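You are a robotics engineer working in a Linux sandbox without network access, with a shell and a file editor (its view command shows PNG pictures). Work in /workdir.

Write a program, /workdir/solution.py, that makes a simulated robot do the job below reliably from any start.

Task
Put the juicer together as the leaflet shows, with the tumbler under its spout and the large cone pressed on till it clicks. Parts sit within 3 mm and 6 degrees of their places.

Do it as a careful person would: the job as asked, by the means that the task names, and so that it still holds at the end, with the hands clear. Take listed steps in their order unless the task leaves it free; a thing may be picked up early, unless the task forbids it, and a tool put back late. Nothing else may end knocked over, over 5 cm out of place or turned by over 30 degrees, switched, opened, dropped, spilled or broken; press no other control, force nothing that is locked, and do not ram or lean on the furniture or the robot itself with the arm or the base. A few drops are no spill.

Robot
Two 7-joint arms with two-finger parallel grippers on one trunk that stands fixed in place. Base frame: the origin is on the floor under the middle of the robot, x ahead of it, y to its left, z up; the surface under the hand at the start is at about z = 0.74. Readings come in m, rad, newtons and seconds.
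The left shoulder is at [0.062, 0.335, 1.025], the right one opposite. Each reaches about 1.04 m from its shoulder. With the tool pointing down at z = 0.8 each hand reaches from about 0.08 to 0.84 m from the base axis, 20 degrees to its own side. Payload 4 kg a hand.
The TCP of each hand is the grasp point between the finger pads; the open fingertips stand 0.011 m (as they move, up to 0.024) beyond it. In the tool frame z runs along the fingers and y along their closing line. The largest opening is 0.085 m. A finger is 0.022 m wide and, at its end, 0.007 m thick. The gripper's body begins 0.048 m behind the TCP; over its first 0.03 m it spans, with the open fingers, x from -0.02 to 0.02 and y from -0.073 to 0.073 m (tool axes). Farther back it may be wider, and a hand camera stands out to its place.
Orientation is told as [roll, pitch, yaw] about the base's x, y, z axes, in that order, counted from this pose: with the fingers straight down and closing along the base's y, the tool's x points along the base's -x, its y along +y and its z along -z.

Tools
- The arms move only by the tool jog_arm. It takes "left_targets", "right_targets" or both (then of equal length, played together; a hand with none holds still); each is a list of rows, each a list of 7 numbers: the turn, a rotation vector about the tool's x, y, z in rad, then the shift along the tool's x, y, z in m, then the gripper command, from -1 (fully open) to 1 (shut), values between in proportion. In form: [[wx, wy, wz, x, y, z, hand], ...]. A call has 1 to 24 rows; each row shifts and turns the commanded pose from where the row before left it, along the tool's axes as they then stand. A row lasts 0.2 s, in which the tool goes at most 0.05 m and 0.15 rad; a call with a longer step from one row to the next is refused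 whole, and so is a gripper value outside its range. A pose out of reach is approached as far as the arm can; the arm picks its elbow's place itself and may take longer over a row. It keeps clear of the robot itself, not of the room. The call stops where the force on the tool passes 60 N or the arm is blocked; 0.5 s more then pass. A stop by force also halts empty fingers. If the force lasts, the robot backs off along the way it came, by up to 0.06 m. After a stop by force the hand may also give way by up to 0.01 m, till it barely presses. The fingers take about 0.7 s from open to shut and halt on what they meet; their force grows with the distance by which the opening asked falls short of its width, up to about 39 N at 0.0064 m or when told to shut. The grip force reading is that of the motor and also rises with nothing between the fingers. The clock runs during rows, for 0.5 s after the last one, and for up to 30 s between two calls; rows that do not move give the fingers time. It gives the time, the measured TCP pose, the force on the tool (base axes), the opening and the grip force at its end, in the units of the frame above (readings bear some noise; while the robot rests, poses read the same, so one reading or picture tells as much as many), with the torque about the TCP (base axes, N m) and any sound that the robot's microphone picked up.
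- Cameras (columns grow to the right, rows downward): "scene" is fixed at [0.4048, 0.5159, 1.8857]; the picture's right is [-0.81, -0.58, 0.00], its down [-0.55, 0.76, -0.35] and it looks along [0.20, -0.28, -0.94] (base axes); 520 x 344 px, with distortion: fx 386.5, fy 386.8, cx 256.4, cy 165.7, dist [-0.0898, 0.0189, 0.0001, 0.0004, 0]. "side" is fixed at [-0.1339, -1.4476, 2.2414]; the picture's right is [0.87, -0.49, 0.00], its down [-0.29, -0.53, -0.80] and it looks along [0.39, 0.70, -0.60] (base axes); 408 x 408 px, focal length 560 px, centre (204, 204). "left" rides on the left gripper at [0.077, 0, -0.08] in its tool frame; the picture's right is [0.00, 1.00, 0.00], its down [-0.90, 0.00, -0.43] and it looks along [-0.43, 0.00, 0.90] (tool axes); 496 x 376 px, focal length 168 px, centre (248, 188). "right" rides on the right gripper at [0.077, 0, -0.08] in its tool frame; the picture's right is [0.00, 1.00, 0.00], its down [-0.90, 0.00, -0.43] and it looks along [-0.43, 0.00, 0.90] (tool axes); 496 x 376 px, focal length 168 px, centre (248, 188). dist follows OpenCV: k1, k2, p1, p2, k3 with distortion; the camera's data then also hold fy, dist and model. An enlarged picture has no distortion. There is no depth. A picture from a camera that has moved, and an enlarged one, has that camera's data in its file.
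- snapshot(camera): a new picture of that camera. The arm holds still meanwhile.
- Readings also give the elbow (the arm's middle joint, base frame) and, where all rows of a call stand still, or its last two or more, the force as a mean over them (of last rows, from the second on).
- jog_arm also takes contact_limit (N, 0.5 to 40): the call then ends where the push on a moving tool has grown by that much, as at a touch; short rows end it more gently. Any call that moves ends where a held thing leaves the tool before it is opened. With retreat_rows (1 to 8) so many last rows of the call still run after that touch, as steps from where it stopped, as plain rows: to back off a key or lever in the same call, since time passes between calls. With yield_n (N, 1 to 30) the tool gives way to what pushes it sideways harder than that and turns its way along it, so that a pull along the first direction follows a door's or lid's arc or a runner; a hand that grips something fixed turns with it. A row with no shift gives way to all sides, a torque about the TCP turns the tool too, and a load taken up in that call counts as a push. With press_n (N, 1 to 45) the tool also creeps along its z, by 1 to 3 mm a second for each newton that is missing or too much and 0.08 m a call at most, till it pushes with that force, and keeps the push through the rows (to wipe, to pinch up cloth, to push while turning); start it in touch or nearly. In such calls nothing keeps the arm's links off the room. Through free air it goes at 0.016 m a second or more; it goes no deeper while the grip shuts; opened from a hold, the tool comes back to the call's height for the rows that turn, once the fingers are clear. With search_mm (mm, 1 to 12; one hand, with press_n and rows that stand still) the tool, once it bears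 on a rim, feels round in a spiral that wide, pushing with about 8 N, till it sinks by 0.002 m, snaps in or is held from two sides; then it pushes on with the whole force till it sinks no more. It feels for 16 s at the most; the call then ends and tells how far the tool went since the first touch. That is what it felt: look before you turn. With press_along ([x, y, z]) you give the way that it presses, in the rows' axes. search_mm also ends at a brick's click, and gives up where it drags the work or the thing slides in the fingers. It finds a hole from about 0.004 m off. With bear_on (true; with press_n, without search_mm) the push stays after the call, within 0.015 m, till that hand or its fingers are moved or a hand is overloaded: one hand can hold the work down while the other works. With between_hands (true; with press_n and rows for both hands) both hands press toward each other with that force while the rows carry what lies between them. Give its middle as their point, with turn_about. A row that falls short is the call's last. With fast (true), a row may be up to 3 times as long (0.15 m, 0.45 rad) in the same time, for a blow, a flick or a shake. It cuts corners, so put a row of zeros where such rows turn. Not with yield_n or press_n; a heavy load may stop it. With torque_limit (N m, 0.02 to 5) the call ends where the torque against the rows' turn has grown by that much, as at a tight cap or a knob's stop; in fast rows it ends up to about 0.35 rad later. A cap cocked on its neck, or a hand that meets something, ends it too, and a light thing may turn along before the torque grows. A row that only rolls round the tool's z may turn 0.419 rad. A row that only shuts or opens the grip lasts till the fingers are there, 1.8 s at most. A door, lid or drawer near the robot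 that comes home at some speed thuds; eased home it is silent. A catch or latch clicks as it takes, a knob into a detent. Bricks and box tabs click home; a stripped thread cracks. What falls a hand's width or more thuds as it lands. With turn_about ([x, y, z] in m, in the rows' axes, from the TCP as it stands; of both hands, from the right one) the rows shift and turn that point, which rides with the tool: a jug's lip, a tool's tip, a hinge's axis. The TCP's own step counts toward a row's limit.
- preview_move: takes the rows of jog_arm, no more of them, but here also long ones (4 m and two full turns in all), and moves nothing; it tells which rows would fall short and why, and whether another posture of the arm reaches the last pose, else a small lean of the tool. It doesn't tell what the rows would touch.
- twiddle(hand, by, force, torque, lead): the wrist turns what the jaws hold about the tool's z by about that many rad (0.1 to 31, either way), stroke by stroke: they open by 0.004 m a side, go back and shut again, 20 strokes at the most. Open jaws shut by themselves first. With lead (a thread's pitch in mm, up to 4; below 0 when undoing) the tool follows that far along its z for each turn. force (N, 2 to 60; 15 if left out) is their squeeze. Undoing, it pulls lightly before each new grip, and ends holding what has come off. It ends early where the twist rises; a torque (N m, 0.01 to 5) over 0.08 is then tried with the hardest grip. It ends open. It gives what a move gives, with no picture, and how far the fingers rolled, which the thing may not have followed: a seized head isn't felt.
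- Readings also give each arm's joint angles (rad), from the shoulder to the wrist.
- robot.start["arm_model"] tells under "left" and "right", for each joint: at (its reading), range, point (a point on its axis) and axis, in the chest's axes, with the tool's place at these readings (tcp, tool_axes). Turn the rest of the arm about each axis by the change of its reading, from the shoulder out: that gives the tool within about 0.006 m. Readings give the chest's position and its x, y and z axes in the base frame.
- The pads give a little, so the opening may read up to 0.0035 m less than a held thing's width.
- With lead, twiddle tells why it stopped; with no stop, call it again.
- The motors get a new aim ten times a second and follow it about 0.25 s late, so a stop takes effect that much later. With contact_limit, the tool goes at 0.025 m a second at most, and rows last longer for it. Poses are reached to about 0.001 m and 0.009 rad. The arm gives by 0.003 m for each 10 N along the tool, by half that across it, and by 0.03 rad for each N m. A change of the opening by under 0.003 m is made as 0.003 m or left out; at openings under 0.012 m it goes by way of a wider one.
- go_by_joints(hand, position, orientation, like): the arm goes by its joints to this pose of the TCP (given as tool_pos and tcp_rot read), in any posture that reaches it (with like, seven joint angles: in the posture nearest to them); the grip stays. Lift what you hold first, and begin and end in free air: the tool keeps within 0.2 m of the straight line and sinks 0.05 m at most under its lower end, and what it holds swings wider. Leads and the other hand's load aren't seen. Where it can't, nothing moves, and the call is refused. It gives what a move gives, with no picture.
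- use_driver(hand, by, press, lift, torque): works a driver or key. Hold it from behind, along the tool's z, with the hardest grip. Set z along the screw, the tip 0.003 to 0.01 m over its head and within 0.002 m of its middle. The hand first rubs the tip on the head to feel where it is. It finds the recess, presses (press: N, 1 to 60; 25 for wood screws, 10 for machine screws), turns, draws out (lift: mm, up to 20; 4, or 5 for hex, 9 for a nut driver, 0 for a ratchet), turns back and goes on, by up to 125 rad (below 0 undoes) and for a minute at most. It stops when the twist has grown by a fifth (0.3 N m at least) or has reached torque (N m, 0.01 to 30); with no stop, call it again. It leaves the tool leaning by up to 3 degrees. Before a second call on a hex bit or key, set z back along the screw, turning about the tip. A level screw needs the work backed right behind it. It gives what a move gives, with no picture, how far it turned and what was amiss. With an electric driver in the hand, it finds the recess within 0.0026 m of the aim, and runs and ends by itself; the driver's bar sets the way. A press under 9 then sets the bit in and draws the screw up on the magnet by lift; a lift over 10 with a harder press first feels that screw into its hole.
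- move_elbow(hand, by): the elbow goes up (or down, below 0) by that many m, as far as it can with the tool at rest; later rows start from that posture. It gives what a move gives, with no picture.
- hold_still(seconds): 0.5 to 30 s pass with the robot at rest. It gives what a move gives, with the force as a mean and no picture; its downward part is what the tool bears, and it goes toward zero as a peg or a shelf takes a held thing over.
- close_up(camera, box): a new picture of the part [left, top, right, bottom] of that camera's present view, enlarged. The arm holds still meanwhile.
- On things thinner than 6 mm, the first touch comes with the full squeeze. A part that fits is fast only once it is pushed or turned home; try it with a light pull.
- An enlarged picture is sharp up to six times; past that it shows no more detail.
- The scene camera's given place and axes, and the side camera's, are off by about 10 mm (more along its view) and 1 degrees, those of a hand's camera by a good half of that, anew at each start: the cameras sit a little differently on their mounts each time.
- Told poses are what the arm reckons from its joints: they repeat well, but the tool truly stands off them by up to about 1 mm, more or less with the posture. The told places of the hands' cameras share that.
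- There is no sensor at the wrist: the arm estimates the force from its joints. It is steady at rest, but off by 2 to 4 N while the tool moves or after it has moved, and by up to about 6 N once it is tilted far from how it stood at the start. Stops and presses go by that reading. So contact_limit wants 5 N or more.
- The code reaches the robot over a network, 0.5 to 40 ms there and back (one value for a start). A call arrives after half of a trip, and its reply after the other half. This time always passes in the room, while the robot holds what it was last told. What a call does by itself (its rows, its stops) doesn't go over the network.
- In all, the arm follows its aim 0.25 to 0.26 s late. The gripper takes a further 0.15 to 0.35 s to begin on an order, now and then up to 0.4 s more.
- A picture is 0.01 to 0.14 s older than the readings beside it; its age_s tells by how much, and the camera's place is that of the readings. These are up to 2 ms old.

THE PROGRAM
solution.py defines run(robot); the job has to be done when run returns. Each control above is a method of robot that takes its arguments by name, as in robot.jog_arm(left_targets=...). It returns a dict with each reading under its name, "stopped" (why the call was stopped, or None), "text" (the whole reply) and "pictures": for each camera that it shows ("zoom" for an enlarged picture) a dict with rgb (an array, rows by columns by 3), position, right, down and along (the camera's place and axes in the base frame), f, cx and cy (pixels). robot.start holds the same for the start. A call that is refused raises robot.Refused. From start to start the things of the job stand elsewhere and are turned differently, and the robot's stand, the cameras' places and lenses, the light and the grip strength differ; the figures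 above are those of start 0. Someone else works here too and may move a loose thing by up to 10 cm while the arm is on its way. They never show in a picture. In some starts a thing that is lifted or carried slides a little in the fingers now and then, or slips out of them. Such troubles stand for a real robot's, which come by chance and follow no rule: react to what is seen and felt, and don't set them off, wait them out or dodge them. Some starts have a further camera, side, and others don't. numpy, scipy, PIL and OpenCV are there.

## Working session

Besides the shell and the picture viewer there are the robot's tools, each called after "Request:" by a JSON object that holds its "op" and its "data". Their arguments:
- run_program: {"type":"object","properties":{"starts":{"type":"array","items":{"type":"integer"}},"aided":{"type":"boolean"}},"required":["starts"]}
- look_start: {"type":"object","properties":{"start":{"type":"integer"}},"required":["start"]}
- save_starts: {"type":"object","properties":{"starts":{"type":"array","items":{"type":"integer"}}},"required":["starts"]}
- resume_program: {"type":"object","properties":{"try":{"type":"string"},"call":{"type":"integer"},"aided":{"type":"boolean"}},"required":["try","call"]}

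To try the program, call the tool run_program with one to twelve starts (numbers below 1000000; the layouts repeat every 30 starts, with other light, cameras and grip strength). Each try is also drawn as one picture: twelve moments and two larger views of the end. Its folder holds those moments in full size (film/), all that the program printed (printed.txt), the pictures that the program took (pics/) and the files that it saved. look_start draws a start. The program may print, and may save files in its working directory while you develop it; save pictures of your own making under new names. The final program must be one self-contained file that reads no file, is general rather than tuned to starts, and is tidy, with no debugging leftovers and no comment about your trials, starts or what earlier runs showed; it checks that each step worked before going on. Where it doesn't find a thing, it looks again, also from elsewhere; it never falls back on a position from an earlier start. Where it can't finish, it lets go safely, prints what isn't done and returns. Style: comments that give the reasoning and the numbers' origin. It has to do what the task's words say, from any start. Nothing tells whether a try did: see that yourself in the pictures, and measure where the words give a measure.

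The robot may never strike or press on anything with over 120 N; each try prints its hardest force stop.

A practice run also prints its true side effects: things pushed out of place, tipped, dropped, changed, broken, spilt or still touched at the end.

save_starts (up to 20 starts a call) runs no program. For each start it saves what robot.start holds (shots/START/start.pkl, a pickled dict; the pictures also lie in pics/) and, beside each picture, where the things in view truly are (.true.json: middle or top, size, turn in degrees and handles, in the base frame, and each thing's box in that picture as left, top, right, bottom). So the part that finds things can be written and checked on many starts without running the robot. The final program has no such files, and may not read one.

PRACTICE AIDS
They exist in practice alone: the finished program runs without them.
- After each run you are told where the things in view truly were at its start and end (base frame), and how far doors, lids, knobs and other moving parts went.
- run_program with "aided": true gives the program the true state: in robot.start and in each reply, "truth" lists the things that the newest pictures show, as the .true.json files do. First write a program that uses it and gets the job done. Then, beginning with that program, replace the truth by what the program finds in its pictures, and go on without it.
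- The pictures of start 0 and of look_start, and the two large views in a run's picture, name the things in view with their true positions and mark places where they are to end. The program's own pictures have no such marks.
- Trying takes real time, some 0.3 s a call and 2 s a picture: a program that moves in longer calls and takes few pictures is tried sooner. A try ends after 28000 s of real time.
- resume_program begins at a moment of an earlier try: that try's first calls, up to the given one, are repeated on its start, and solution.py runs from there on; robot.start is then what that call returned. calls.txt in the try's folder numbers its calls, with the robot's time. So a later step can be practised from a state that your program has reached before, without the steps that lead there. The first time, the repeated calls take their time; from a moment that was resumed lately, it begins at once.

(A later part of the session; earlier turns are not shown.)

View /workdir/v/a.png

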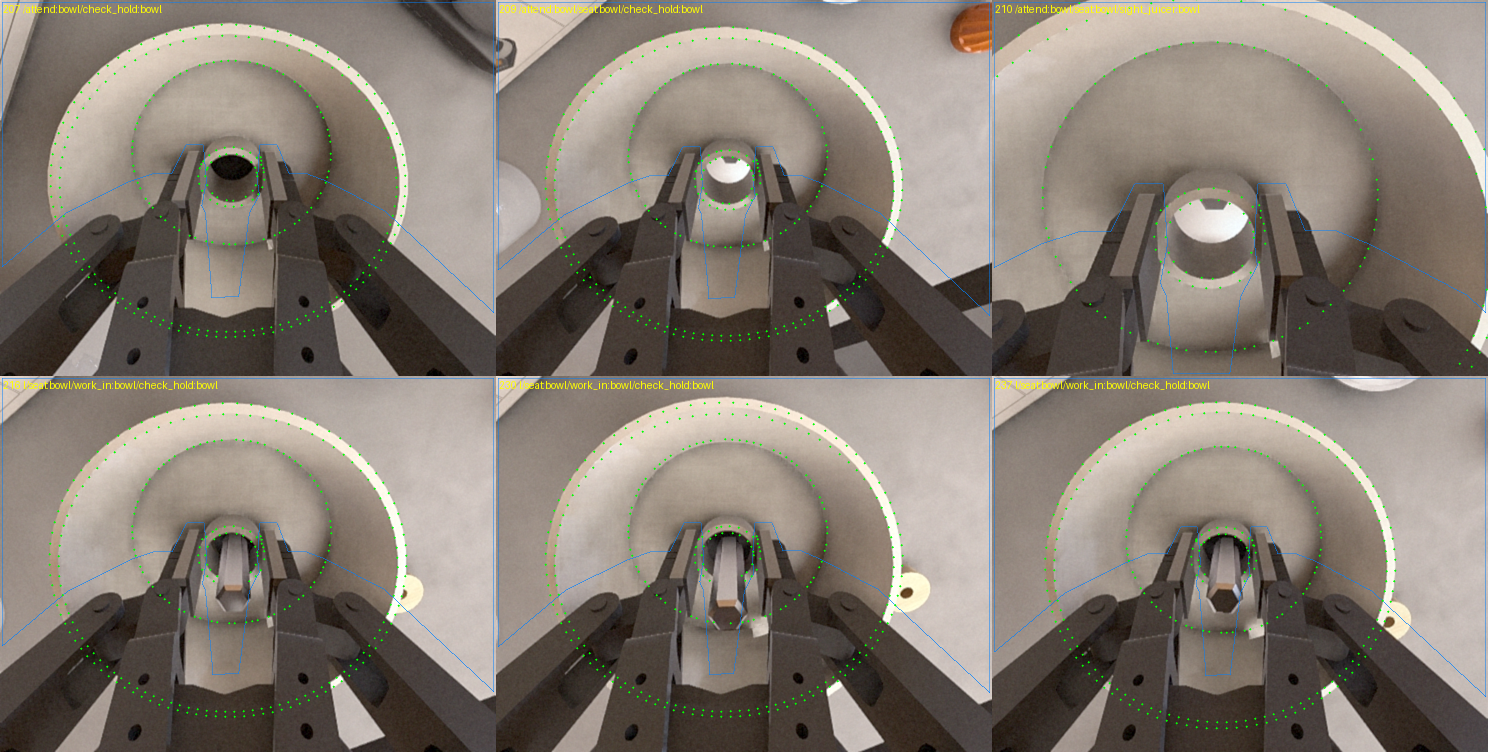

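```bash
cd /workdir && cat src/s6_job.py
```

```text
# ---------------------------------------------------------------- the job

STEPS = ("block", "tumbler", "shaft", "bowl", "strainer", "small cone", "large cone", "cover")
RESTS_ON = {"tumbler": "block", "strainer": "bowl", "small cone": "strainer", "large cone": "small cone", "cover": "strainer"}

# Turns to try, in degrees, when a keyed part does not go down. The steps are less than each key's play: the
# spout, for one, has 2.6 mm in its notch. The small cone's socket is hidden under it.
TURNS = {"block": (0, 3, -3), "shaft": (0, 15, -15, 30), "bowl": (0, 2, -2, 4, -4), "small cone": (0, 12, 24, -12, -24)}


class Job(Workplace):

    def misfit(self, part):
        """How far the part is from its seat, as a share of the 3 mm and 6 degrees allowed.

        The error of sight is put up with where the bowl hides the base, and more so for parts that the hub or the
        shaft centres. One that is caught on an edge stands at least 5 mm high or 5 degrees aslant.
        """
        local = inv(self.base.pose) @ part.pose
        if part.seat[0]:
            leeway = 0.004 if self.parts["bowl"].placed else 0.003
        else:
            leeway = 0.003 if part.name == "cover" else 0.007
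        turn = abs(wrap(yaw_of(local), 2 * np.pi / part.fits)) if part.name in ("block", "bowl") else 0.0
        return max(np.hypot(local[0, 3] - part.seat[0], local[1, 3]) / leeway, abs(local[2, 3] - part.seat[1]) / 0.0045,
                   turn / np.radians(6), tilt_of(local) / np.radians(4.5))

    def way_in(self, part):
        """Shifts from the seat that the part passes on its way in. Those on the base's nose come low from the front."""
        over, front = UP * (part.entry + HOVER), 0.04 * self.base.pose[:3, 0]
        if part.name == "tumbler" and self.parts["bowl"].placed:       # the spout leaves it 7 mm of headroom
            return [front + over, front + UP * 0.0035, UP * 0.0035]
        return [front / 2 + over, over] if part.seat[0] else [over]

    def resting_places(self, part):
        """Lists of poses in which the part may be left, one for each bare spot: upright and near ones first."""
        spots = np.array([0.54, 0.05, TABLE]) + grid([0.16, 0.40, 0], 0.04)
        room = gaps(spots, self.solids(part) * [1, 1, 0, 1, 1])[0].min(1) - part.extent
        cost = np.linalg.norm(spots - part.pose[:3, 3], axis=1) - 3 * np.minimum(room, 0.07)
        spots = [spots[i] for i in np.argsort(cost) if room[i] > 0.02]
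        # The wrist cannot always turn a fallen part all the way up, so it may be left to drop the last bit.
        standing = {0, part.rights * (tilt_of(part.pose) > TOPPLED)}
        for tilts in (standing, part.topples[:1]) if part.topples else (standing,):
            for spot in [self.in_stand()[:3, 3]] if part.name == "shaft" and tilts is standing else spots[:45:3]:
                yield [shifted(rest, spot) for rest in rests(part, tilts, 12)]

    def workable(self, base_pose, margin):
        """Whether a hand will reach each part and its seat, with the juicer there and built up that far."""
        scene = dict(self.parts)
        for part in self.group(self.base):
            scene[part.name] = replace(part, pose=base_pose @ inv(self.base.pose) @ part.pose)
        for name in (name for name in STEPS if not self.parts[name].placed):
            part = scene.pop(name)
            solids, goals = solids_of(scene.values()), seats(part, scene["base"])
            juicer = np.linalg.norm(solids[:, :2] - base_pose[:2, 3], axis=1, keepdims=True) < 0.01
            if not part.lost and not plan_move(part, part.pose, [part.pose], solids + juicer * [0, 0, 0, margin, margin]):
                return False
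            if not plan_move(part, goals[0], goals[:1], solids, part.entry):
                return False
            scene[name] = replace(part, pose=goals[0])
        return True

    def slides(self, part, shifts):
        """Those of the shifts that take the part no closer than 5 mm to anything, or no closer than it is."""
        solids, hull = self.solids(part), apply(part.pose, part.hull())
        least = min(clearance(hull, solids), 0.005)
        return [shift for shift in shifts if all(clearance(hull + share * shift, solids) > least for share in (0.3, 0.6, 1))]

    def plan_room(self, failed):
        """The least shift of the juicer that leaves the hands good room; None if there is none."""
        solids = self.solids(self.base)
        for shift in self.slides(self.base, sorted(grid([0.12, 0.12, 0], 0.02), key=np.linalg.norm)[1:]):
            goal = shifted(self.base.pose, shift)
            if self.parts["shaft"].placed:
                plan = plan_shove(self.base, shift, solids, failed, self.group(self.base)[1:])
            else:
                plan = plan_move(self.base, self.base.pose, [goal], solids, failed=failed)
            if plan and self.workable(goal, 0.025):
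                return plan
        return None

    def plan_nudge(self, part, failed):
        """A push that gets the part to where it can be gripped. A lying one goes straight only along or across its axis."""
        shifts = apply(spin(yaw_of(part.pose)), ring(0.07, 0, 4 if tilt_of(part.pose) > TOPPLED else 12))
        solids, choices = self.solids(part), [(np.inf, None)]
        for shift in self.slides(part, shifts):
            plan = plan_shove(part, shift, solids, failed)
            then = plan and plan_move(part, plan.goal, [plan.goal], solids)
            choices += [(plan.cost + then.cost, plan)] if then else []
        return min(choices, key=lambda choice: choice[0])[1]

    def plan_to_seat(self, part, start, failed=()):
        loose_turn = np.radians(min(TURNS.get(part.name, [0])))
        plan = plan_move(part, start, seats(part, self.base), self.solids(part), part.entry, loose_turn, failed)
        return plan and replace(plan, seat=inv(self.base.pose) @ plan.goal)

    def plan_relay(self, part, failed):
        """A move to a place on the table from which the part can be taken to its seat, or at least stood up."""
        solids = self.solids(part)

        def way_on(pose):
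            plan = self.plan_to_seat(part, pose)
            if not plan and tilt_of(pose) > TOPPLED:
                spot = self.in_stand()[:3, 3] if part.name == "shaft" else (*pose[:2, 3], TABLE)
                plan = plan_move(part, pose, [shifted(rest, spot) for rest in rests(part, [part.rights], 12)], solids)
            return plan.cost if plan else np.inf

        for goals in self.resting_places(part):
            if plan_move(part, part.pose, goals, solids):
                costs = [way_on(landed(part, goal)) for goal in goals]
                goals = [goal for goal, cost in zip(goals, costs) if cost < min(costs) + 1.5]
                plan = goals and plan_move(part, part.pose, goals, solids, failed=failed)
                if plan:
                    return plan
        return None

    def check_hold(self, arm):
        """See how the part lies in the fingers now. Between the pads it can only slide in their plane."""
        part = arm.load
        part.pose = before = arm.pose @ arm.hold
        pivot = frame(apply(arm.pose, [0, 0, fingertip(part.width) - PAD]), rot(UP * yaw_of(arm.pose[:3, :3] @ DOWNWARD)))
        rolls = part.repeats > 0 and not part.faces     # a round part can also turn, which shows if it has ribs or a spout
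        stages = [[0.003, 0.001, 0, 0, 0, 0], [0.012, 0.001, 0.025, 0.04, 0.25, 0.06 * rolls]]
        if part.name.endswith("cone") and tilt_of(before) < TOPPLED:
            stages.insert(1, [0.008, 0.001, 0.015, 0, 0, np.pi / part.repeats])
        pose, share = self.fit([arm.look_at(part, 0.01)], part, stages, pivot)
        if share > SURE:
            part.pose, arm.hold = pose, inv(arm.pose) @ pose
        return apart(before, part.pose) < 0.002 and angle_between(before, part.pose) < 0.03

    def take(self, arm, part, grasp):
        arm.grip(part.opening)
        self.go(arm, backed(part.pose @ grasp, standoff(part)), 0.012)
        # Someone may have moved the part, or its neighbours, while the hand was on its way.
        still_there = self.measure(arm, part, 0.008)
        self.glance(arm)
        if not still_there:
            raise Trouble("it is no longer where it was")
        if room(part, grasp, part.pose, self.solids(part), part.opening) <= 0:
            raise Trouble("something has come in the way")
        goal = part.pose @ grasp
        arm.line(backed(goal, 0.02))
        arm.settle(arm.aim)
        if arm.line(goal, 0.004, contact_limit=10) and apart(arm.pose, goal) > 0.003:
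            raise Trouble("the fingers met something")
        if not self.measure(arm, part, 0.003):
            raise Trouble("it is not between the fingers")
        arm.grip(0.0)
        if abs(arm.gap - part.width) > 0.004:
            raise Trouble(f"the fingers closed to {arm.gap * 1000:.0f} mm on it")
        for other in self.arms.values():
            other.heard_snap &= part.name != "large cone"
        arm.load, arm.hold = part, inv(arm.pose) @ part.pose
        arm.hold[1, 3] = inv(grasp)[1, 3]      # closing centres the part between the pads

    def lift(self, arm):
        part, start = arm.load, arm.aim
        for shift in self.way_in(part)[::-1] if self.on_juicer(part) or part.name == "shaft" else [UP * SKIM]:
            arm.line(shifted(start, shift), 0.006)
        self.check_hold(arm)

    def lower(self, arm, goal, searches):
        """Down till the part touches. If that is too soon, feel round for the way in. Returns the height left."""
        def height():
            return (arm.pose @ arm.hold)[2, 3] - goal[2, 3]

        arm.line(raised(goal, -0.012) @ inv(arm.hold), 0.003, contact_limit=8)
        before = np.inf
        for _ in range(searches):
            if arm.load.down < height() < before - 0.0015:
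                before = height()
                arm.follow([arm.aim] * 3, press_n=10, search_mm=4, press_along=(-arm.pose[2, :3]).tolist())
        return height()

    def work_in(self, arm, goal, height):
        """Lower the part into its seat from that height, at other turns if it will not go."""
        part = arm.load
        for searches in (0, 2) if part.name in ("bowl", "small cone") else (2,):
            for turn in np.radians(TURNS.get(part.name, [0])):
                arm.line(raised(goal @ spin(turn), height) @ inv(arm.hold), 0.006)
                arm.settle(arm.aim)
                if self.lower(arm, goal @ spin(turn), searches) > 0.003:
                    self.check_hold(arm)        # bearing on one edge, it may have tipped in the fingers
                height = apply(arm.pose @ arm.hold, ring(part.radius, 0))[:, 2].max() - goal[2, 3]
                if height < part.down:
                    if height < -0.008 or np.linalg.norm((arm.pose @ arm.hold - goal)[:2, 3]) > 0.007:
                        raise BadSeat("its seat is not under it")
                    return
                height += 0.004
                arm.line(raised(arm.pose, 0.004))       # turning in touch would drag the light base along
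        raise BadSeat("it does not go down")

    def release(self, arm):
        part, arm.load = arm.load, None
        self.update(part, arm.pose @ arm.hold)
        arm.grip(part.width + SLACK)
        arm.line(raised(arm.aim, 0.012), 0.006)
        self.withdraw(arm, standoff(part))

    def withdraw(self, arm, distance):
        """Back along the fingers, and up till there is room to open them wide, out of the camera's sight."""
        pose = backed(arm.aim, distance)
        rise = rise_to_clear(apply(pose, hand_outline(MAX_OPENING)), self.solids(), 0.005)
        for height in (0, rise) if rise > 0 else (0,):
            arm.line(within_reach(arm.side, raised(pose, height)), 0.015)
        arm.grip(MAX_OPENING)

    def seat(self, arm, seat):
        """Bring the held part to a pose in the base's frame and let go."""
        part = arm.load
        way = self.way_in(part)
        # Over the rims there has to be room for a part that slides a centimetre down in the fingers.
        self.go(arm, shifted(self.base.pose @ seat, way[0]) @ inv(arm.hold), HOVER if part.seat[0] else 0.02)
        for _ in range(3):
            if self.check_hold(arm):
                break
            arm.line(shifted(self.base.pose @ seat, way[0]) @ inv(arm.hold), 0.006)
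        if not self.sight_juicer(arm):
            raise Trouble("the juicer is no longer where it was")
        for shift in way[1:]:
            arm.line(shifted(self.base.pose @ seat, shift) @ inv(arm.hold), 0.006)
        self.work_in(arm, self.base.pose @ seat, way[-1][2])
        if part.name == "cover":        # it has 2 mm of play, and touching down pushes the outstretched arm aside
            x, y = np.clip((self.base.pose - arm.pose @ arm.hold)[:2, 3], -0.002, 0.002)
            arm.settle(shifted(arm.pose, [x, y, 0.001]))
        self.release(arm)
        part.pose = self.seated(part)
        self.glance(arm)

    def set_down(self, arm, goal):
        """Leave the held part on the table, or the shaft in its stand."""
        part = arm.load
        hover = raised(goal, 2 * HOVER if part.name == "shaft" else HOVER)
        self.go(arm, hover @ inv(arm.hold), HOVER)
        self.check_hold(arm)
        arm.line(hover @ inv(arm.hold), 0.006)
        if self.lower(arm, goal, 2 * (part.name == "shaft")) > 0.008:
            raise Trouble("something is in the way under it")
        self.release(arm)
        part.pose = landed(part, goal)

    def shove(self, arm, part, plan):
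        start = part.pose @ plan.grasp
        arm.grip(0.0)
        self.go(arm, raised(start, 0.04), 0.012)
        if not arm.line(start, 0.004, contact_limit=10) or apart(arm.pose, start) < 0.003:
            arm.line(plan.goal @ plan.grasp, 0.004, pressing=True, contact_limit=30 if part is self.base else 10)
            self.update(part, shifted(part.pose, (arm.pose - start)[:3, 3] * [1, 1, 0]))
            part.lost, self.seen_by = True, None        # it may have rolled or turned aside
        arm.line(start, 0.006)      # back first, or the rising fingers might catch under the spout
        self.withdraw(arm, 0.0)

    def back_off(self, arm, part):
        """After a mishap: put the part down if it is still held, and get the empty hand clear."""
        arm.aim = arm.pose
        if arm.load:
            self.glance(arm)
            tries = 2
            for goals in self.resting_places(part):
                tool = easiest(arm, [raised(goal, 0.04) @ inv(arm.hold) for goal in goals], self.solids(part), 0.008)
                if tool is not None and arm.load and tries:
                    tries -= 1
                    with suppress(Trouble):
                        self.set_down(arm, raised(tool @ arm.hold, -0.04))
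        if arm.load:
            self.lower(arm, raised(arm.pose @ arm.hold, -0.25), 0)
            self.release(arm)
        elif arm.opening < MAX_OPENING:
            arm.grip(max(arm.opening, part.width + SLACK))
            self.withdraw(arm, standoff(part))

    def next_move(self, part, failed):
        """What to do with the part as it was just seen; None if it is where it belongs."""
        if part is self.base:
            return None if len(failed) > 2 or self.workable(part.pose, 0.01) else self.plan_room(failed)
        # The first two tries have to leave a margin for the error of sight.
        if self.misfit(part) < (0.6 if 0 < len(failed) < 3 else 1.0):
            return None
        plan = self.plan_to_seat(part, part.pose, failed)
        if not plan and self.plan_to_seat(part, seats(part, self.base)[0]):     # then it is down to where the part lies
            plan = self.plan_relay(part, failed) or self.plan_nudge(part, failed)
        plan = plan or self.plan_room(failed)
        if plan is None:
            raise DeadEnd("there is no room to take it")
        return plan

    def move(self, plan):
        arm, part = self.arms[plan.side], plan.part
        if plan.seat is not None:
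            self.find_axis(arm)     # now, since the part will hide the juicer once it is in the hand
        if plan.shove:
            return self.shove(arm, part, plan)
        self.take(arm, part, plan.grasp)
        if part is self.base:       # too heavy to hang from its short hub, so it is slid over the table
            arm.line(shifted(arm.aim, overshot((plan.goal - part.pose)[:3, 3])), 0.004, pressing=True, contact_limit=30)
            self.release(arm)
            self.update(part, upright(*part.pose[:2, 3], TABLE, yaw_of(part.pose)))
            self.seen_by = None
            return
        self.lift(arm)
        if plan.seat is None:
            self.set_down(arm, plan.goal)
        else:
            self.seat(arm, plan.seat)

    def click(self, cone):
        """Press on the cone's tip with shut fingers, harder step by step, till it snaps home."""
        tip = apply(cone.pose, [0, 0, cone.height])
        choices = []
        for lean in np.radians(np.arange(0, 31, 5)):
            for yaw in np.arange(24) * np.pi / 12:
                axes = tool_axes(yaw, lean)
                pose = frame(tip - axes @ [-min(lean * 0.015, 0.006), 0, fingertip(0)], axes)
                choices += [(strain(side, raised(pose, 0.02)) + (lean / 0.3) ** 2, side, pose) for side in SIDE]
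        _, side, pose = min(choices, key=lambda choice: choice[0])
        arm = self.arms[side]
        self.go(arm, raised(pose, 0.04), 0.012)
        arm.grip(0.0)
        arm.line(raised(pose, 0.012))
        arm.settle(arm.aim)
        unloaded = arm.force[2]
        arm.line(raised(pose, -0.008), 0.002, contact_limit=8)
        # The arm is a spring of about 1 N per mm. It also yields sideways, which is steered against.
        for _ in range(22):
            x, y, sunk = pose[:3, 3] - arm.pose[:3, 3]
            if self.snapped() or arm.force[2] - unloaded > 50 or sunk > 0.009:
                break
            arm.follow([shifted(arm.aim, [x / 3, y / 3, -0.003])], pressing=True)
        arm.line(raised(pose, 0.04), 0.01)
        arm.grip(MAX_OPENING)
        if not self.snapped():
            raise Trouble("it did not click")

    def snapped(self):
        """Whether the large cone has clicked since it was last picked up."""
        return any(arm.heard_snap for arm in self.arms.values())

    def attend(self, part):
        """Look at the part and move it, until it is seen where it belongs. Tells whether it had to be moved."""
        part.placed, failed, patience = False, [], 10
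        while patience > 0:
            patience -= 1
            try:
                if self.seen_by is None and part is not self.base:
                    self.examine(self.base)
                self.examine(part)
                plan = self.next_move(part, failed)
                if plan is None:
                    if part.name == "large cone" and not self.snapped():
                        self.click(part)
                    self.join(part)
                    return bool(failed)
                failed.append(plan.part.pose @ plan.grasp)      # if there is a next round, this grip did not do it
                self.move(plan)
            except (Trouble, self.robot.Refused) as trouble:
                print(f"{part.name}: {trouble}; looking again")
                patience -= 3 * isinstance(trouble, DeadEnd)
                self.seen_by = None
                for arm in self.arms.values():
                    with suppress(Trouble):
                        self.back_off(arm, part)
                if isinstance(trouble, BadSeat) and part.name in RESTS_ON:
                    self.attend(self.parts[RESTS_ON[part.name]])
        raise Trouble(f"the {part.name} could not be put in its place")

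    def run(self):
        self.take_stock()
        for arm in reversed(self.arms.values()):
            self.find_sag(arm)
        for name in ("base", *STEPS):
            self.attend(self.parts[name])
        # The tumbler and the cover only stand there, and setting one right may shift the other.
        for name in ("tumbler", "cover") * 2:
            if not self.attend(self.parts[name]):
                break


def run(robot):
    job = Job(robot)
    try:
        job.run()
    except (Trouble, robot.Refused) as trouble:
        print(f"Stopped: {trouble}. Not in place:", ", ".join(name for name in STEPS if not job.parts[name].placed))
    for arm in job.arms.values():
        with suppress(Trouble):
            job.park(arm)
```

```bash
cd /workdir && cat src/s1_geom.py && cat build.sh
```

```text
"""Assemble the citrus juicer in the order of its leaflet."""
from collections import namedtuple
from contextlib import suppress
from dataclasses import dataclass, replace
from functools import cached_property
from itertools import islice, product

import cv2
import numpy as np

TABLE = 0.74
WORKTOP = np.array([0.62, 0.08, TABLE])     # middle of the area that the two hands serve
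INNER = (0.2, 0.4)                          # half the size of its part that is clear of edges, leaflet and crockery
SKIM = 0.008                                # a part carried this low over the table lands upright if it slips
TOPPLED = 0.8                               # tilt from which a part counts as lying
UP = np.array([0.0, 0.0, 1.0])
DOWNWARD = np.diag([-1.0, 1.0, -1.0])   # the tool's axes at roll = pitch = yaw = 0


class Trouble(Exception):
    """A step did not go as planned. The caller may look again and retry."""


class BadSeat(Trouble):
    """What a part was to go on is not as it should be."""


class DeadEnd(Trouble):
    """All that could be tried for a step was tried."""


# ---------------------------------------------------------------- frames (4 x 4 matrices)

def rot(vector):
    return cv2.Rodrigues(np.asarray(vector, float))[0]


def rotvec(matrix):
    """Rotation vector of a matrix; exact for tiny angles too, which OpenCV rounds to zero."""
    skew = np.array([matrix[2, 1] - matrix[1, 2], matrix[0, 2] - matrix[2, 0], matrix[1, 0] - matrix[0, 1]]) / 2
    sine, cosine = np.linalg.norm(skew), (np.trace(matrix) - 1) / 2
    if cosine < -0.99:
        return cv2.Rodrigues(np.ascontiguousarray(matrix))[0].ravel()
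    return skew * np.arctan2(sine, cosine) / max(sine, 1e-12)


def frame(position=(0, 0, 0), axes=np.eye(3)):
    result = np.eye(4)
    result[:3, :3], result[:3, 3] = axes, position
    return result


def upright(x, y, z=TABLE, yaw=0.0):
    return frame((x, y, z), rot(UP * yaw))


def spin(angle):
    return upright(0, 0, 0, angle)


def shifted(pose, vector):
    return frame(vector) @ pose


def raised(pose, height):
    return shifted(pose, UP * height)


def inv(pose):
    return frame(-pose[:3, :3].T @ pose[:3, 3], pose[:3, :3].T)


def apply(pose, points):
    return np.asarray(points, float) @ pose[:3, :3].T + pose[:3, 3]


def tool_axes(yaw, lean):
    """Fingers leaning about their closing line; a positive lean puts the camera on the upper side."""
    return rot(UP * yaw) @ rot([0, lean, 0]) @ DOWNWARD


def wrap(angle, period=2 * np.pi):
    return (angle + period / 2) % period - period / 2


def yaw_of(pose):
    return np.arctan2(pose[1, 0] - pose[0, 1], pose[0, 0] + pose[1, 1])


def tilt_of(pose):
    return np.arccos(np.clip(pose[2, 2], -1, 1))


def apart(a, b):
    return np.linalg.norm(a[:3, 3] - b[:3, 3])


def angle_between(a, b):
    return np.linalg.norm(rotvec(a[:3, :3].T @ b[:3, :3]))


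def toward(a, b, share):
    move = inv(a) @ b
    return a @ frame(share * move[:3, 3], rot(share * rotvec(move[:3, :3])))


def blend(a, b, count, turn=None):
    """Poses from a (left out) to b. Tilt and yaw change separately, the yaw by `turn` if given."""
    yaw_a, yaw_b = yaw_of(a), yaw_of(b)
    turn = wrap(yaw_b - yaw_a) if turn is None else turn
    tilt_a, tilt_b = rotvec(a[:3, :3] @ rot(-UP * yaw_a)), rotvec(b[:3, :3] @ rot(-UP * yaw_b))
    return [frame(a[:3, 3] + s * (b[:3, 3] - a[:3, 3]), rot(tilt_a + s * (tilt_b - tilt_a)) @ rot(UP * (yaw_a + s * turn)))
            for s in np.arange(1, count + 1) / count]


def ring(radius, z, count=24):
    angle = np.arange(count) * 2 * np.pi / count
    return np.column_stack([radius * np.cos(angle), radius * np.sin(angle), np.full(count, z)])


# ---------------------------------------------------------------- the parts

@dataclass(eq=False)
class Part:
    """A part's frame lies on its axis, level with its foot; x points to the base's nose when assembled."""
    name: str
    solids: list            # (x of the centre, inner radius, outer radius, top); the first one is gripped
    seat: tuple = None      # (x, z) of its foot in the base's frame when assembled
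    entry: float = 0.0      # height over the seat from which it can first touch what it goes on to
    width: float = 0.0      # between the pads
    opening: float = 0.0    # of the fingers on the way to it
    tips: float = 0.0       # height of the lowest fingertip corner over the foot
    offset: float = 0.0     # of the grip from the axis, along the closing line
    faces: int = 0          # directions it can be gripped from; 0 if it is round there
    fits: int = 0           # turns in which it fits its seat; 0 if any turn will do
    repeats: int = 0        # turns in which it looks the same; 0 if it does in any
    topples: tuple = ()     # tilts in degrees at which it can lie on a level top
    rights: float = 0.0     # tilt in degrees from which it safely falls back on its foot
    pose: np.ndarray = None
    lost: bool = True       # the pose, if any, is only where it was last seen
    placed: bool = False

    @property
    def radius(self):
        return max(outer for x, _, outer, _ in self.solids if x == 0)

    @property
    def height(self):
        return max(top for *_, top in self.solids)

    @property
    def length(self):
        return max(x + outer for x, _, outer, _ in self.solids)

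    @property
    def middle(self):
        """Centre of a ball round the part, in the base frame."""
        return apply(self.pose, [(self.length - self.radius) / 2, 0, self.height / 2])

    @property
    def extent(self):
        """Radius of that ball, roughly."""
        return max(self.length + self.radius, self.height) / 2

    @property
    def down(self):
        """Height left over its seat at which it counts as down, given that its hold is known to a few mm."""
        return np.clip(self.entry / 2, 0.004, 0.007)

    def hull(self):
        return np.concatenate([ring(radius, z) + [x, 0, 0] for x, _, outer, top in self.solids
                               for radius, z in ((outer / 8, 0), (outer / 2, 0), (outer, 0), (outer, top))])


def make_parts():
    """Sizes were triangulated from hand-camera pictures of the parts."""
    parts = [
        Part("base", [(0, 0, 0.012, 0.120), (0, 0, 0.071, 0.100), (0, 0.060, 0.067, 0.117),
                      (0, 0, 0.080, 0.012), (0.105, 0, 0.062, 0.012)], (0, 0), 0.0, 0.023, 0.044, 0.107),
        Part("stand", [(0, 0, 0.026, 0.018)]),
        Part("block", [(0, 0, 0.036, 0.016)], (0.110, 0.014), 0.005, 0.054, 0.072, 0.0065,
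             faces=4, fits=2, repeats=2, topples=(90, 180), rights=30),
        Part("tumbler", [(0, 0, 0.027, 0.068)], (0.110, 0.030), 0.0, 0.053, 0.072, 0.042, topples=(86.6,)),
        Part("shaft", [(0, 0, 0.007, 0.066)], (0, 0.105), 0.015, 0.012, 0.026, 0.030,
             faces=6, fits=6, repeats=6, topples=(90,)),
        Part("bowl", [(0, 0, 0.0165, 0.022), (0, 0.056, 0.068, 0.048), (0.085, 0, 0.018, 0.022)],
             (0, 0.105), 0.066, 0.033, 0.048, 0.0085, fits=1, repeats=1),
        Part("strainer", [(0, 0.0605, 0.069, 0.040)], (0, 0.130), 0.041, 0.003, 0.022, 0.027, offset=0.0621),
        Part("small cone", [(0, 0, 0.021, 0.048)], (0, 0.136), 0.035, 0.042, 0.058, 0.002,
             fits=6, repeats=10, topples=(102,), rights=30),
        Part("large cone", [(0, 0, 0.029, 0.062)], (0, 0.138), 0.046, 0.058, 0.072, 0.0025,
             repeats=12, topples=(115,), rights=30),
        Part("cover", [(0, 0, 0.012, 0.080), (0, 0, 0.068, 0.056)], (0, 0.156), 0.042, 0.023, 0.044, 0.062),
    ]
    return {part.name: part for part in parts}


def solids_of(parts):
    """Rows of (x, y, inner radius, outer radius, top) in the base frame, each filled down to the table."""
    rows = []
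    for part in (part for part in parts if part.pose is not None):
        tilt = tilt_of(part.pose)
        for x, inner, outer, top in part.solids:
            for z in (0, top / 3, 2 * top / 3, top) if tilt > 0.1 else (top,):
                centre = apply(part.pose, [x, 0, z])
                rows.append((*centre[:2], inner * np.cos(tilt), outer, centre[2] + outer * np.sin(tilt)))
    return np.array(rows).reshape(-1, 5)


def gaps(points, solids):
    """Level and upright distance from each point to each solid; both are negative inside."""
    radius = np.hypot(points[:, 0, None] - solids[:, 0], points[:, 1, None] - solids[:, 1])
    inner = np.where(solids[:, 2] > 0, solids[:, 2], -1.0)
    return np.maximum(inner - radius, radius - solids[:, 3]), points[:, 2, None] - solids[:, 4]


def clearance(points, solids):
    if not len(solids):
        return 1.0
    level, above = gaps(points, solids)
    return np.hypot(np.maximum(level, 0), np.maximum(above, 0)).min()


def rise_to_clear(points, solids, margin):
    """How far the points have to go up to pass over the table and all solids near them."""
    level, above = gaps(points, solids)
    return max(min(margin, SKIM) + TABLE - points[:, 2].min(), margin - above[level < margin].min(initial=1.0))
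#!/bin/bash
# build.sh [dev ["victims list" count lo hi seed]]
cd /workdir
cat src/s[1-9]_*.py > solution.py
[ "$1" = dev ] && cat dev/truth.py dev/spy.py dev/hooks.py dev/trace.py >> solution.py
[ -n "$2" ] && echo "_VICTIMS='$2'.split(','); _COUNT=$3; _RANGE=($4,$5); _SEED=${6:-0}" >> solution.py && cat dev/sab.py >> solution.py
python -m py_compile solution.py && wc -l solution.py
```

```bash
cd /workdir && cat src/s5_job.py
```

```text
# ---------------------------------------------------------------- knowing where things are

SURE = 0.45         # support from which a fit is believed; a wrong place stays under 0.3
CLEAR = 0.72        # support from which one picture is enough
BY_SIZE = ("base", "cover", "bowl", "strainer", "tumbler", "large cone", "small cone", "stand", "block")
FLOORS = {"base": 0.105, "bowl": 0.109, "strainer": 0.134}     # of the juicer's top, with that part on
STAND_FLOOR = 0.004
CLICK = 0.002       # by which the large cone sinks as it snaps on
AREA = (0.36, 0.60, 0)      # half the size of the worktop that is searched


class Workplace:
    """The parts as last seen, and the arms that look at them."""

    def __init__(self, robot):
        self.robot = robot
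        self.arms = {side: Arm(robot, side) for side in SIDE}
        self.parts = make_parts()
        self.base, self.stand = self.parts["base"], self.parts["stand"]
        self.seen_by = None     # the arm whose camera measured the juicer last

    def group(self, part):
        """The parts that move as one with this one."""
        return [other for other in self.parts.values() if other is part or (other.placed and part is self.base)]

    def body(self, part):
        return [(SHAPES[other.name], inv(part.pose) @ other.pose) for other in self.group(part)]

    def others(self, part):
        return [other for other in self.parts.values() if not other.lost and other not in self.group(part)]

    def shapes(self, part):
        return [(SHAPES[other.name], other.pose) for other in self.others(part)]

    def solids(self, without=None):
        return solids_of(part for part in self.parts.values() if part not in self.group(without))

    def update(self, part, pose):
        for other in self.group(part):
            if other is not part:
                other.pose = pose @ inv(part.pose) @ other.pose
        part.pose = pose

    def on_juicer(self, part):
        x, y, _ = apply(inv(self.base.pose), part.middle)
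        return -0.08 < x < 0.15 and abs(y) < 0.08 and SHAPES[part.name].lowest(part.pose) > TABLE + 0.01

    def park(self, arm):
        """Out to the arm's own side, where it is in nobody's way."""
        if apart(arm.pose, arm.home) > 0.01:
            with suppress(Trouble):
                arm.travel(arm.home, self.solids(), 0.03)
            if apart(arm.pose, arm.home) > 0.01 or arm.joints[1] < 0.1 or abs(arm.joints[2]) > 0.9:
                arm.unwind()

    def go(self, arm, goal, margin=0.025):
        for other in self.arms.values():
            # The wrist flips over where a way passes through its straight position.
            if other is not arm or (not arm.load and excesses(arm.side, np.array(arm.sweep(goal)))[1:].max() > 0.5):
                self.park(other)
        arm.travel(goal, self.solids(arm.load), margin)

    def survey_poses(self, arm, x=0.56):
        """A row of poses from the arm's side to the middle, high over the tallest thing, looking down."""
        side = SIDE[arm.side]
        return [frame((x, y * side + 0.03, 1.08), tool_axes(-side * np.pi / 2, 0.2)) for y in (0.45, 0.25, 0.05)]

    def calibrate(self, arm):
        """Find how the camera sits on its mount from where it sees the open fingers, against several backgrounds."""
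        views = []
        for x in (0.56, 0.5):
            for pose in self.survey_poses(arm, x):
                self.go(arm, pose)
                views.append(View(arm.picture([110, 170, 386, 376]), np.eye(4), CAMERA))
            error, share = locate(views, [(FINGERS, np.eye(4))], np.eye(4), [0.02] * 3 + [0.03] * 3,
                                  pivot=frame((0, 0, -0.02)), size=0.03)
            if share > SURE:
                arm.mount = inv(error) @ CAMERA
                arm.grey = arm.look().table_colour()
                return
        raise Trouble(f"the {arm.side} camera does not show its fingers")

    def survey(self, arm, x=0.56):
        views = []
        for pose in self.survey_poses(arm, x)[::-1]:
            self.go(arm, pose)
            views.append(arm.look())
        return views

    def take_stock(self):
        """A first, rough place for every part. The big ones come first, since they hide the small."""
        views = []
        for arm in self.arms.values():
            arm.unwind()
        for arm in self.arms.values():
            self.calibrate(arm)
            views += self.survey(arm)
        for part in map(self.parts.get, BY_SIZE):
            for pose in self.candidates(part, views, WORKTOP, AREA)[:1]:
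                part.pose, part.lost = pose, False
        if not self.stand.lost:
            self.parts["shaft"].pose, self.parts["shaft"].lost = self.in_stand(), False

    def in_stand(self):
        """Where the shaft is kept. It is too thin to be picked out from afar."""
        return raised(self.stand.pose, STAND_FLOOR)

    def candidates(self, part, views, centre, spans, tilts=(), least=0.2):
        """Up to three likely poses of the part in a region, upright or at one of the tilts."""
        taken = solids_of(other for other in self.others(part) if other.name != "shaft") * [1, 1, 0, 1, 1]

        def allowed(pose):
            return spans[2] or gaps(apply(pose, [UP * part.height / 2]), taken)[0].min(initial=1) > 0.3 * part.radius

        standing = rests(part, [0], 12)[:12 // part.fits if part.faces else 1]
        found = leaders([item for poses, step in ((standing, min(0.004, part.radius / 3.5)), (rests(part, tilts), 0.004))
                         for item in scan(views, part, poses, centre, spans, self.shapes(part), allowed, step)], part, 1)
        return [pose for score, pose in found[:3] if score > max(least, 0.75 * found[0][0])]

    def glance(self, arm):
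        """Follow loose parts that someone has moved, so that the hands do not run into them."""
        view = arm.look()
        for part in map(self.parts.get, BY_SIZE):
            if not part.lost and part.pose[2, 3] < TABLE + 0.001 and self.group(part) == [part] and part is not arm.load:
                agreed, in_sight = agreement([view], self.body(part), part.pose, self.shapes(part), grid([0.004, 0.004, 0], 0.002))
                if in_sight.max() > 20 and agreed.max() < 0.25 * in_sight.max():
                    for pose in self.candidates(part, [view], part.pose[:3, 3], (0.12, 0.12, 0), least=SURE)[:1]:
                        part.pose = pose

    def hidden(self, part, eye):
        """Share of the part's girth that other parts hide from the eye. Of a fallen one, only the core can show."""
        girth = apply(part.pose, ring(part.radius * (0.4 if tilt_of(part.pose) > TOPPLED else 1), 0.75 * part.height))
        return np.mean(np.any([shape.hides(apply(inv(pose), girth), apply(inv(pose), eye))
                               for shape, pose in self.shapes(part)], axis=0))

    def tour(self, target, distance, arms, part=None):
        """Take a camera to places that show the target, and the part there, yielding its arm: from above first."""
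        used = []
        for slant in (0, 0.25, 0.5, 0.75):
            for heading in np.radians([0, 50, -50, 100, -100, 150, -150] if slant else [0]):
                direction = rot(UP * heading) @ [np.sin(slant), 0, -np.cos(slant)]
                if (any(direction @ other > np.cos(0.45) for other in used)
                        or (part and self.hidden(part, target - distance * direction) > 0.4)):
                    continue
                poses = viewpoints(target, direction, distance) + viewpoints(target, direction, distance + 0.03)
                for arm in arms:
                    pose = easiest(arm, poses, self.solids(), 0.03)
                    if pose is not None and strain(arm.side, pose) < 0.4:
                        used.append(direction)
                        arms = sorted(arms, key=lambda other: other is not arm)
                        try:
                            self.go(arm, pose)
                            yield arm
                        except Trouble:
                            self.park(arm)
                        break

    def fit(self, views, part, stages, pivot=None):
        """Fit the part with ever more freedom. A change of height and tilt is taken only if it is clearly better."""
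        best, best_share = part.pose, -1
        for spans in stages:
            start = best if best_share > SURE else part.pose
            pose, share = locate(views, self.body(part), start, spans, self.shapes(part),
                                 frame(apply(start, UP * part.height / 2)) if pivot is None else pivot, max(part.radius, 0.04))
            if share > best_share + 0.08 * (spans[2] > 0):
                best, best_share = pose, share
            if best_share > 0.85:
                break
        return best, best_share

    def measure(self, arm, part, reach):
        """Correct the part's place by an enlarged picture from where the arm is. False if it does not show there."""
        pose, share = self.fit([arm.look_at(part, reach)], part, [flat(reach)])
        if share > SURE:
            self.update(part, pose)
        return share > SURE

    def sight_juicer(self, arm):
        """Correct the juicer's place if enough of it shows past the hand and its load. False if it is gone."""
        view = arm.look(apply(self.base.pose, [0.03, 0, 0.1]), 0.11)
        cone, cover = self.parts["large cone"], self.parts["cover"]
        if cone.placed and not (cover.placed or cover.lost) and self.on_juicer(cover):
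            # The cone shows faintly through the cover, all round the knob.
            pose, share = locate([view], alone("large cone"), cone.pose, flat(0.004), [(SHAPES["knob"], cover.pose)])
            if share > 0.08:
                self.update(self.base, shifted(self.base.pose, (pose - cone.pose)[:3, 3]))
            return True
        if agreement([view], self.body(self.base), self.base.pose, self.shapes(self.base))[1, 0] < 60:
            return True
        pose, share = self.fit([view], self.base, [flat(0.004, 0.01), flat(0.012, 0.1)])
        if share > SURE:
            self.update(self.base, pose)
        return share > 0.3

    def seen_through(self, views, part, pose):
        """Support for those edges of the juicer that the part would hide. One rim is much like another."""
        body, shifts = self.body(self.base), grid([0.0015, 0.0015, 0], 0.0005)
        sums = np.zeros(2)
        for view in views:
            bare, covered = (agreement([view], body, self.base.pose, others, shifts) for others in ([], [(SHAPES[part.name], pose)]))
            sums += (bare - covered)[:, bare[0].argmax()]
        return sums[0] / (sums[1] + 8 * len(views))

    def confirm(self, part, arms):
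        """Look closely at the part's supposed place. If in doubt, look from more sides and allow any height and tilt."""
        shape, views, share = SHAPES[part.name], [], 0.0
        standing = tilt_of(part.pose) < 0.01
        turn = 0.15 if part is self.base or not standing else np.pi / part.repeats if part.repeats else 0.0
        # With the turn known the shifts are swept more finely, which tells the block's grooves apart.
        stages = [flat(0.012, turn), flat(0.008)]
        for arm in self.tour(part.middle, 0.13 + part.height / 2 + part.extent / 2, arms, part):
            if not views and self.on_juicer(part):
                self.seen_by = arm if self.sight_juicer(arm) else None
            views.append(arm.look(part.middle, part.extent + 0.012))
            if len(views) == 2 and part is not self.base:
                stages.append([0.008, 0.008, 0.01, 0.15, 0.15, min(turn, 0.1)])
            found, share = self.fit(views, part, stages)
            if part.name == "bowl":
                share = min(share, 0.15 + support(views, alone("spout"), found, [(shape, found)])[0])
            clear = share > CLEAR - 0.1 * (part is self.base)
            if (clear and standing) or (len(views) == 2 and (clear or share < 0.25)) or len(views) == 3:
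                break
        if share > SURE and self.on_juicer(part):
            if part.name == "cover":    # its rim is easily taken for the strainer's, but the dark knob is unmistakable
                found, share = locate(views[:1], alone("knob"), found, flat(0.004))
            elif self.seen_through(views, part, found) > SURE:
                share = 0.0
        part.lost = share <= SURE
        if not part.lost:
            in_stand = part.name == "shaft" and apart(found, self.in_stand()) < 0.006
            self.update(part, settled(part, found, TABLE + STAND_FLOOR * in_stand))
            self.seen_by = arm if part is self.base else self.seen_by
        return not part.lost

    def look_round(self, centre, radius, arms):
        """Views of all that is within the radius of a point, from three sides."""
        return [arm.look(centre, radius) for arm in islice(self.tour(centre, 0.15 + radius, arms), 3)]

    def searches(self, part, arms):
        """Poses to try for a missing part: near where it was, on the juicer, propped on something, anywhere."""
        propped = range(15, 121, 15) if part.topples else (10, 20, 30, 45, 60, 75)
        if part.pose is not None:
            centre, was_up = np.array([*part.middle[:2], TABLE]), part.middle[2] > TABLE + FLOORS["base"]
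            for _ in range(2):      # it may be moved again between the search and the closer look
                views = self.look_round(centre, 0.2, arms)
                if part is self.base and views:
                    yield self.fit(views, part, [flat(0.11, 0.4)])[0]
                yield from self.candidates(part, views, centre, (0.2, 0.2, 0), part.topples)
            if was_up:
                top = self.base.pose[:3, 3] + UP * (0.024 + max(z for name, z in FLOORS.items() if self.parts[name].placed))
                yield from self.candidates(part, self.look_round(top, 0.11, arms), top, (0.056, 0.056, 0.024), propped)
            if part is not self.base:
                yield from self.candidates(part, views, centre + UP * 0.008, (0.12, 0.12, 0.008), propped)
        for x in (0.56, 0.46):
            views = [view for arm in self.arms.values() for view in self.survey(arm, x)]
            yield from self.candidates(part, views, WORKTOP, AREA, part.topples)

    def examine(self, part, arm=None):
        """Make sure of the part's pose, with that arm's camera if it can. If the part is gone, search for it."""
        if part.name == "shaft" and (part.pose is None or np.isclose(part.pose[2, 3], TABLE + STAND_FLOOR)):
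            self.examine(self.stand)
            part.pose, part.lost = self.in_stand(), False
        place = frame(WORKTOP) if part.pose is None else part.pose
        arms = sorted(self.arms.values(), key=lambda other: (other is not arm, apart(other.pose, place)))
        if not part.lost and self.confirm(part, arms):
            return
        last_seen = part.pose
        for pose in self.searches(part, arms):
            self.update(part, pose)
            if self.confirm(part, arms):
                return
        self.update(part, last_seen)
        raise DeadEnd(f"the {part.name} is not to be found")

    def find_sag(self, arm):
        """An arm may misjudge its height by millimetres. The base stands on the table, and so shows by how much."""
        self.examine(self.base, arm)
        if self.seen_by is arm:
            pose, share = locate([arm.look_at(self.base, 0.012)], self.body(self.base), self.base.pose,
                                 [0.003, 0.003, 0.005, 0, 0, 0.02], self.shapes(self.base))
            if share > CLEAR:
                arm.sag = pose[2, 3] - TABLE
                arm.pose, arm.aim, self.base.pose = (raised(each, -arm.sag) for each in (arm.pose, arm.aim, pose))

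    def seated(self, part):
        """The part's pose if it is exactly on its seat, turned as it is now."""
        return self.base.pose @ upright(part.seat[0], 0, part.seat[1], yaw_of(inv(self.base.pose) @ part.pose))

    def join(self, part):
        """Count the part as one with the juicer. If it is on the axis, its place weighs as much as the juicer's."""
        if not part.seat[0]:
            self.update(self.base, shifted(self.base.pose, (part.pose - self.base.pose)[:3, 3] * [0.5, 0.5, 0]))
        part.pose, part.placed = raised(self.seated(part), -CLICK * (part.name == "large cone")), True

    def find_axis(self, arm):
        """Measure the juicer with the arm that is to work on it: the two arms' reckonings differ by a millimetre or two."""
        self.examine(self.base, arm)
        cone = self.parts["large cone"]     # it has no play, unlike the big rims
        if cone.placed and self.measure(self.seen_by, cone, 0.003):
            self.join(cone)


def landed(part, pose):
    """Where the part comes to rest if it is let go in that pose."""
    return pose if tilt_of(pose) > TOPPLED else upright(*pose[:2, 3], SHAPES[part.name].lowest(pose), yaw_of(pose))


def settled(part, pose, floor):
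    """A fitted pose, made exact where the part plainly stands or lies on a floor at that height."""
    middle, tilt, axes = apply(pose, UP * part.height / 2), tilt_of(pose), pose[:3, :3]
    resting = SHAPES[part.name].lowest(pose) < floor + 0.004
    if resting and tilt < 0.06:
        axes = rot(UP * yaw_of(pose))
    elif TOPPLED < tilt < np.pi - TOPPLED:
        axes = rot(UP * np.arctan2(pose[0, 2], -pose[1, 2])) @ rot([tilt, 0, 0])
    pose = frame(middle, axes) @ frame(-UP * part.height / 2)
    return raised(pose, floor - SHAPES[part.name].lowest(pose)) if resting else pose
```

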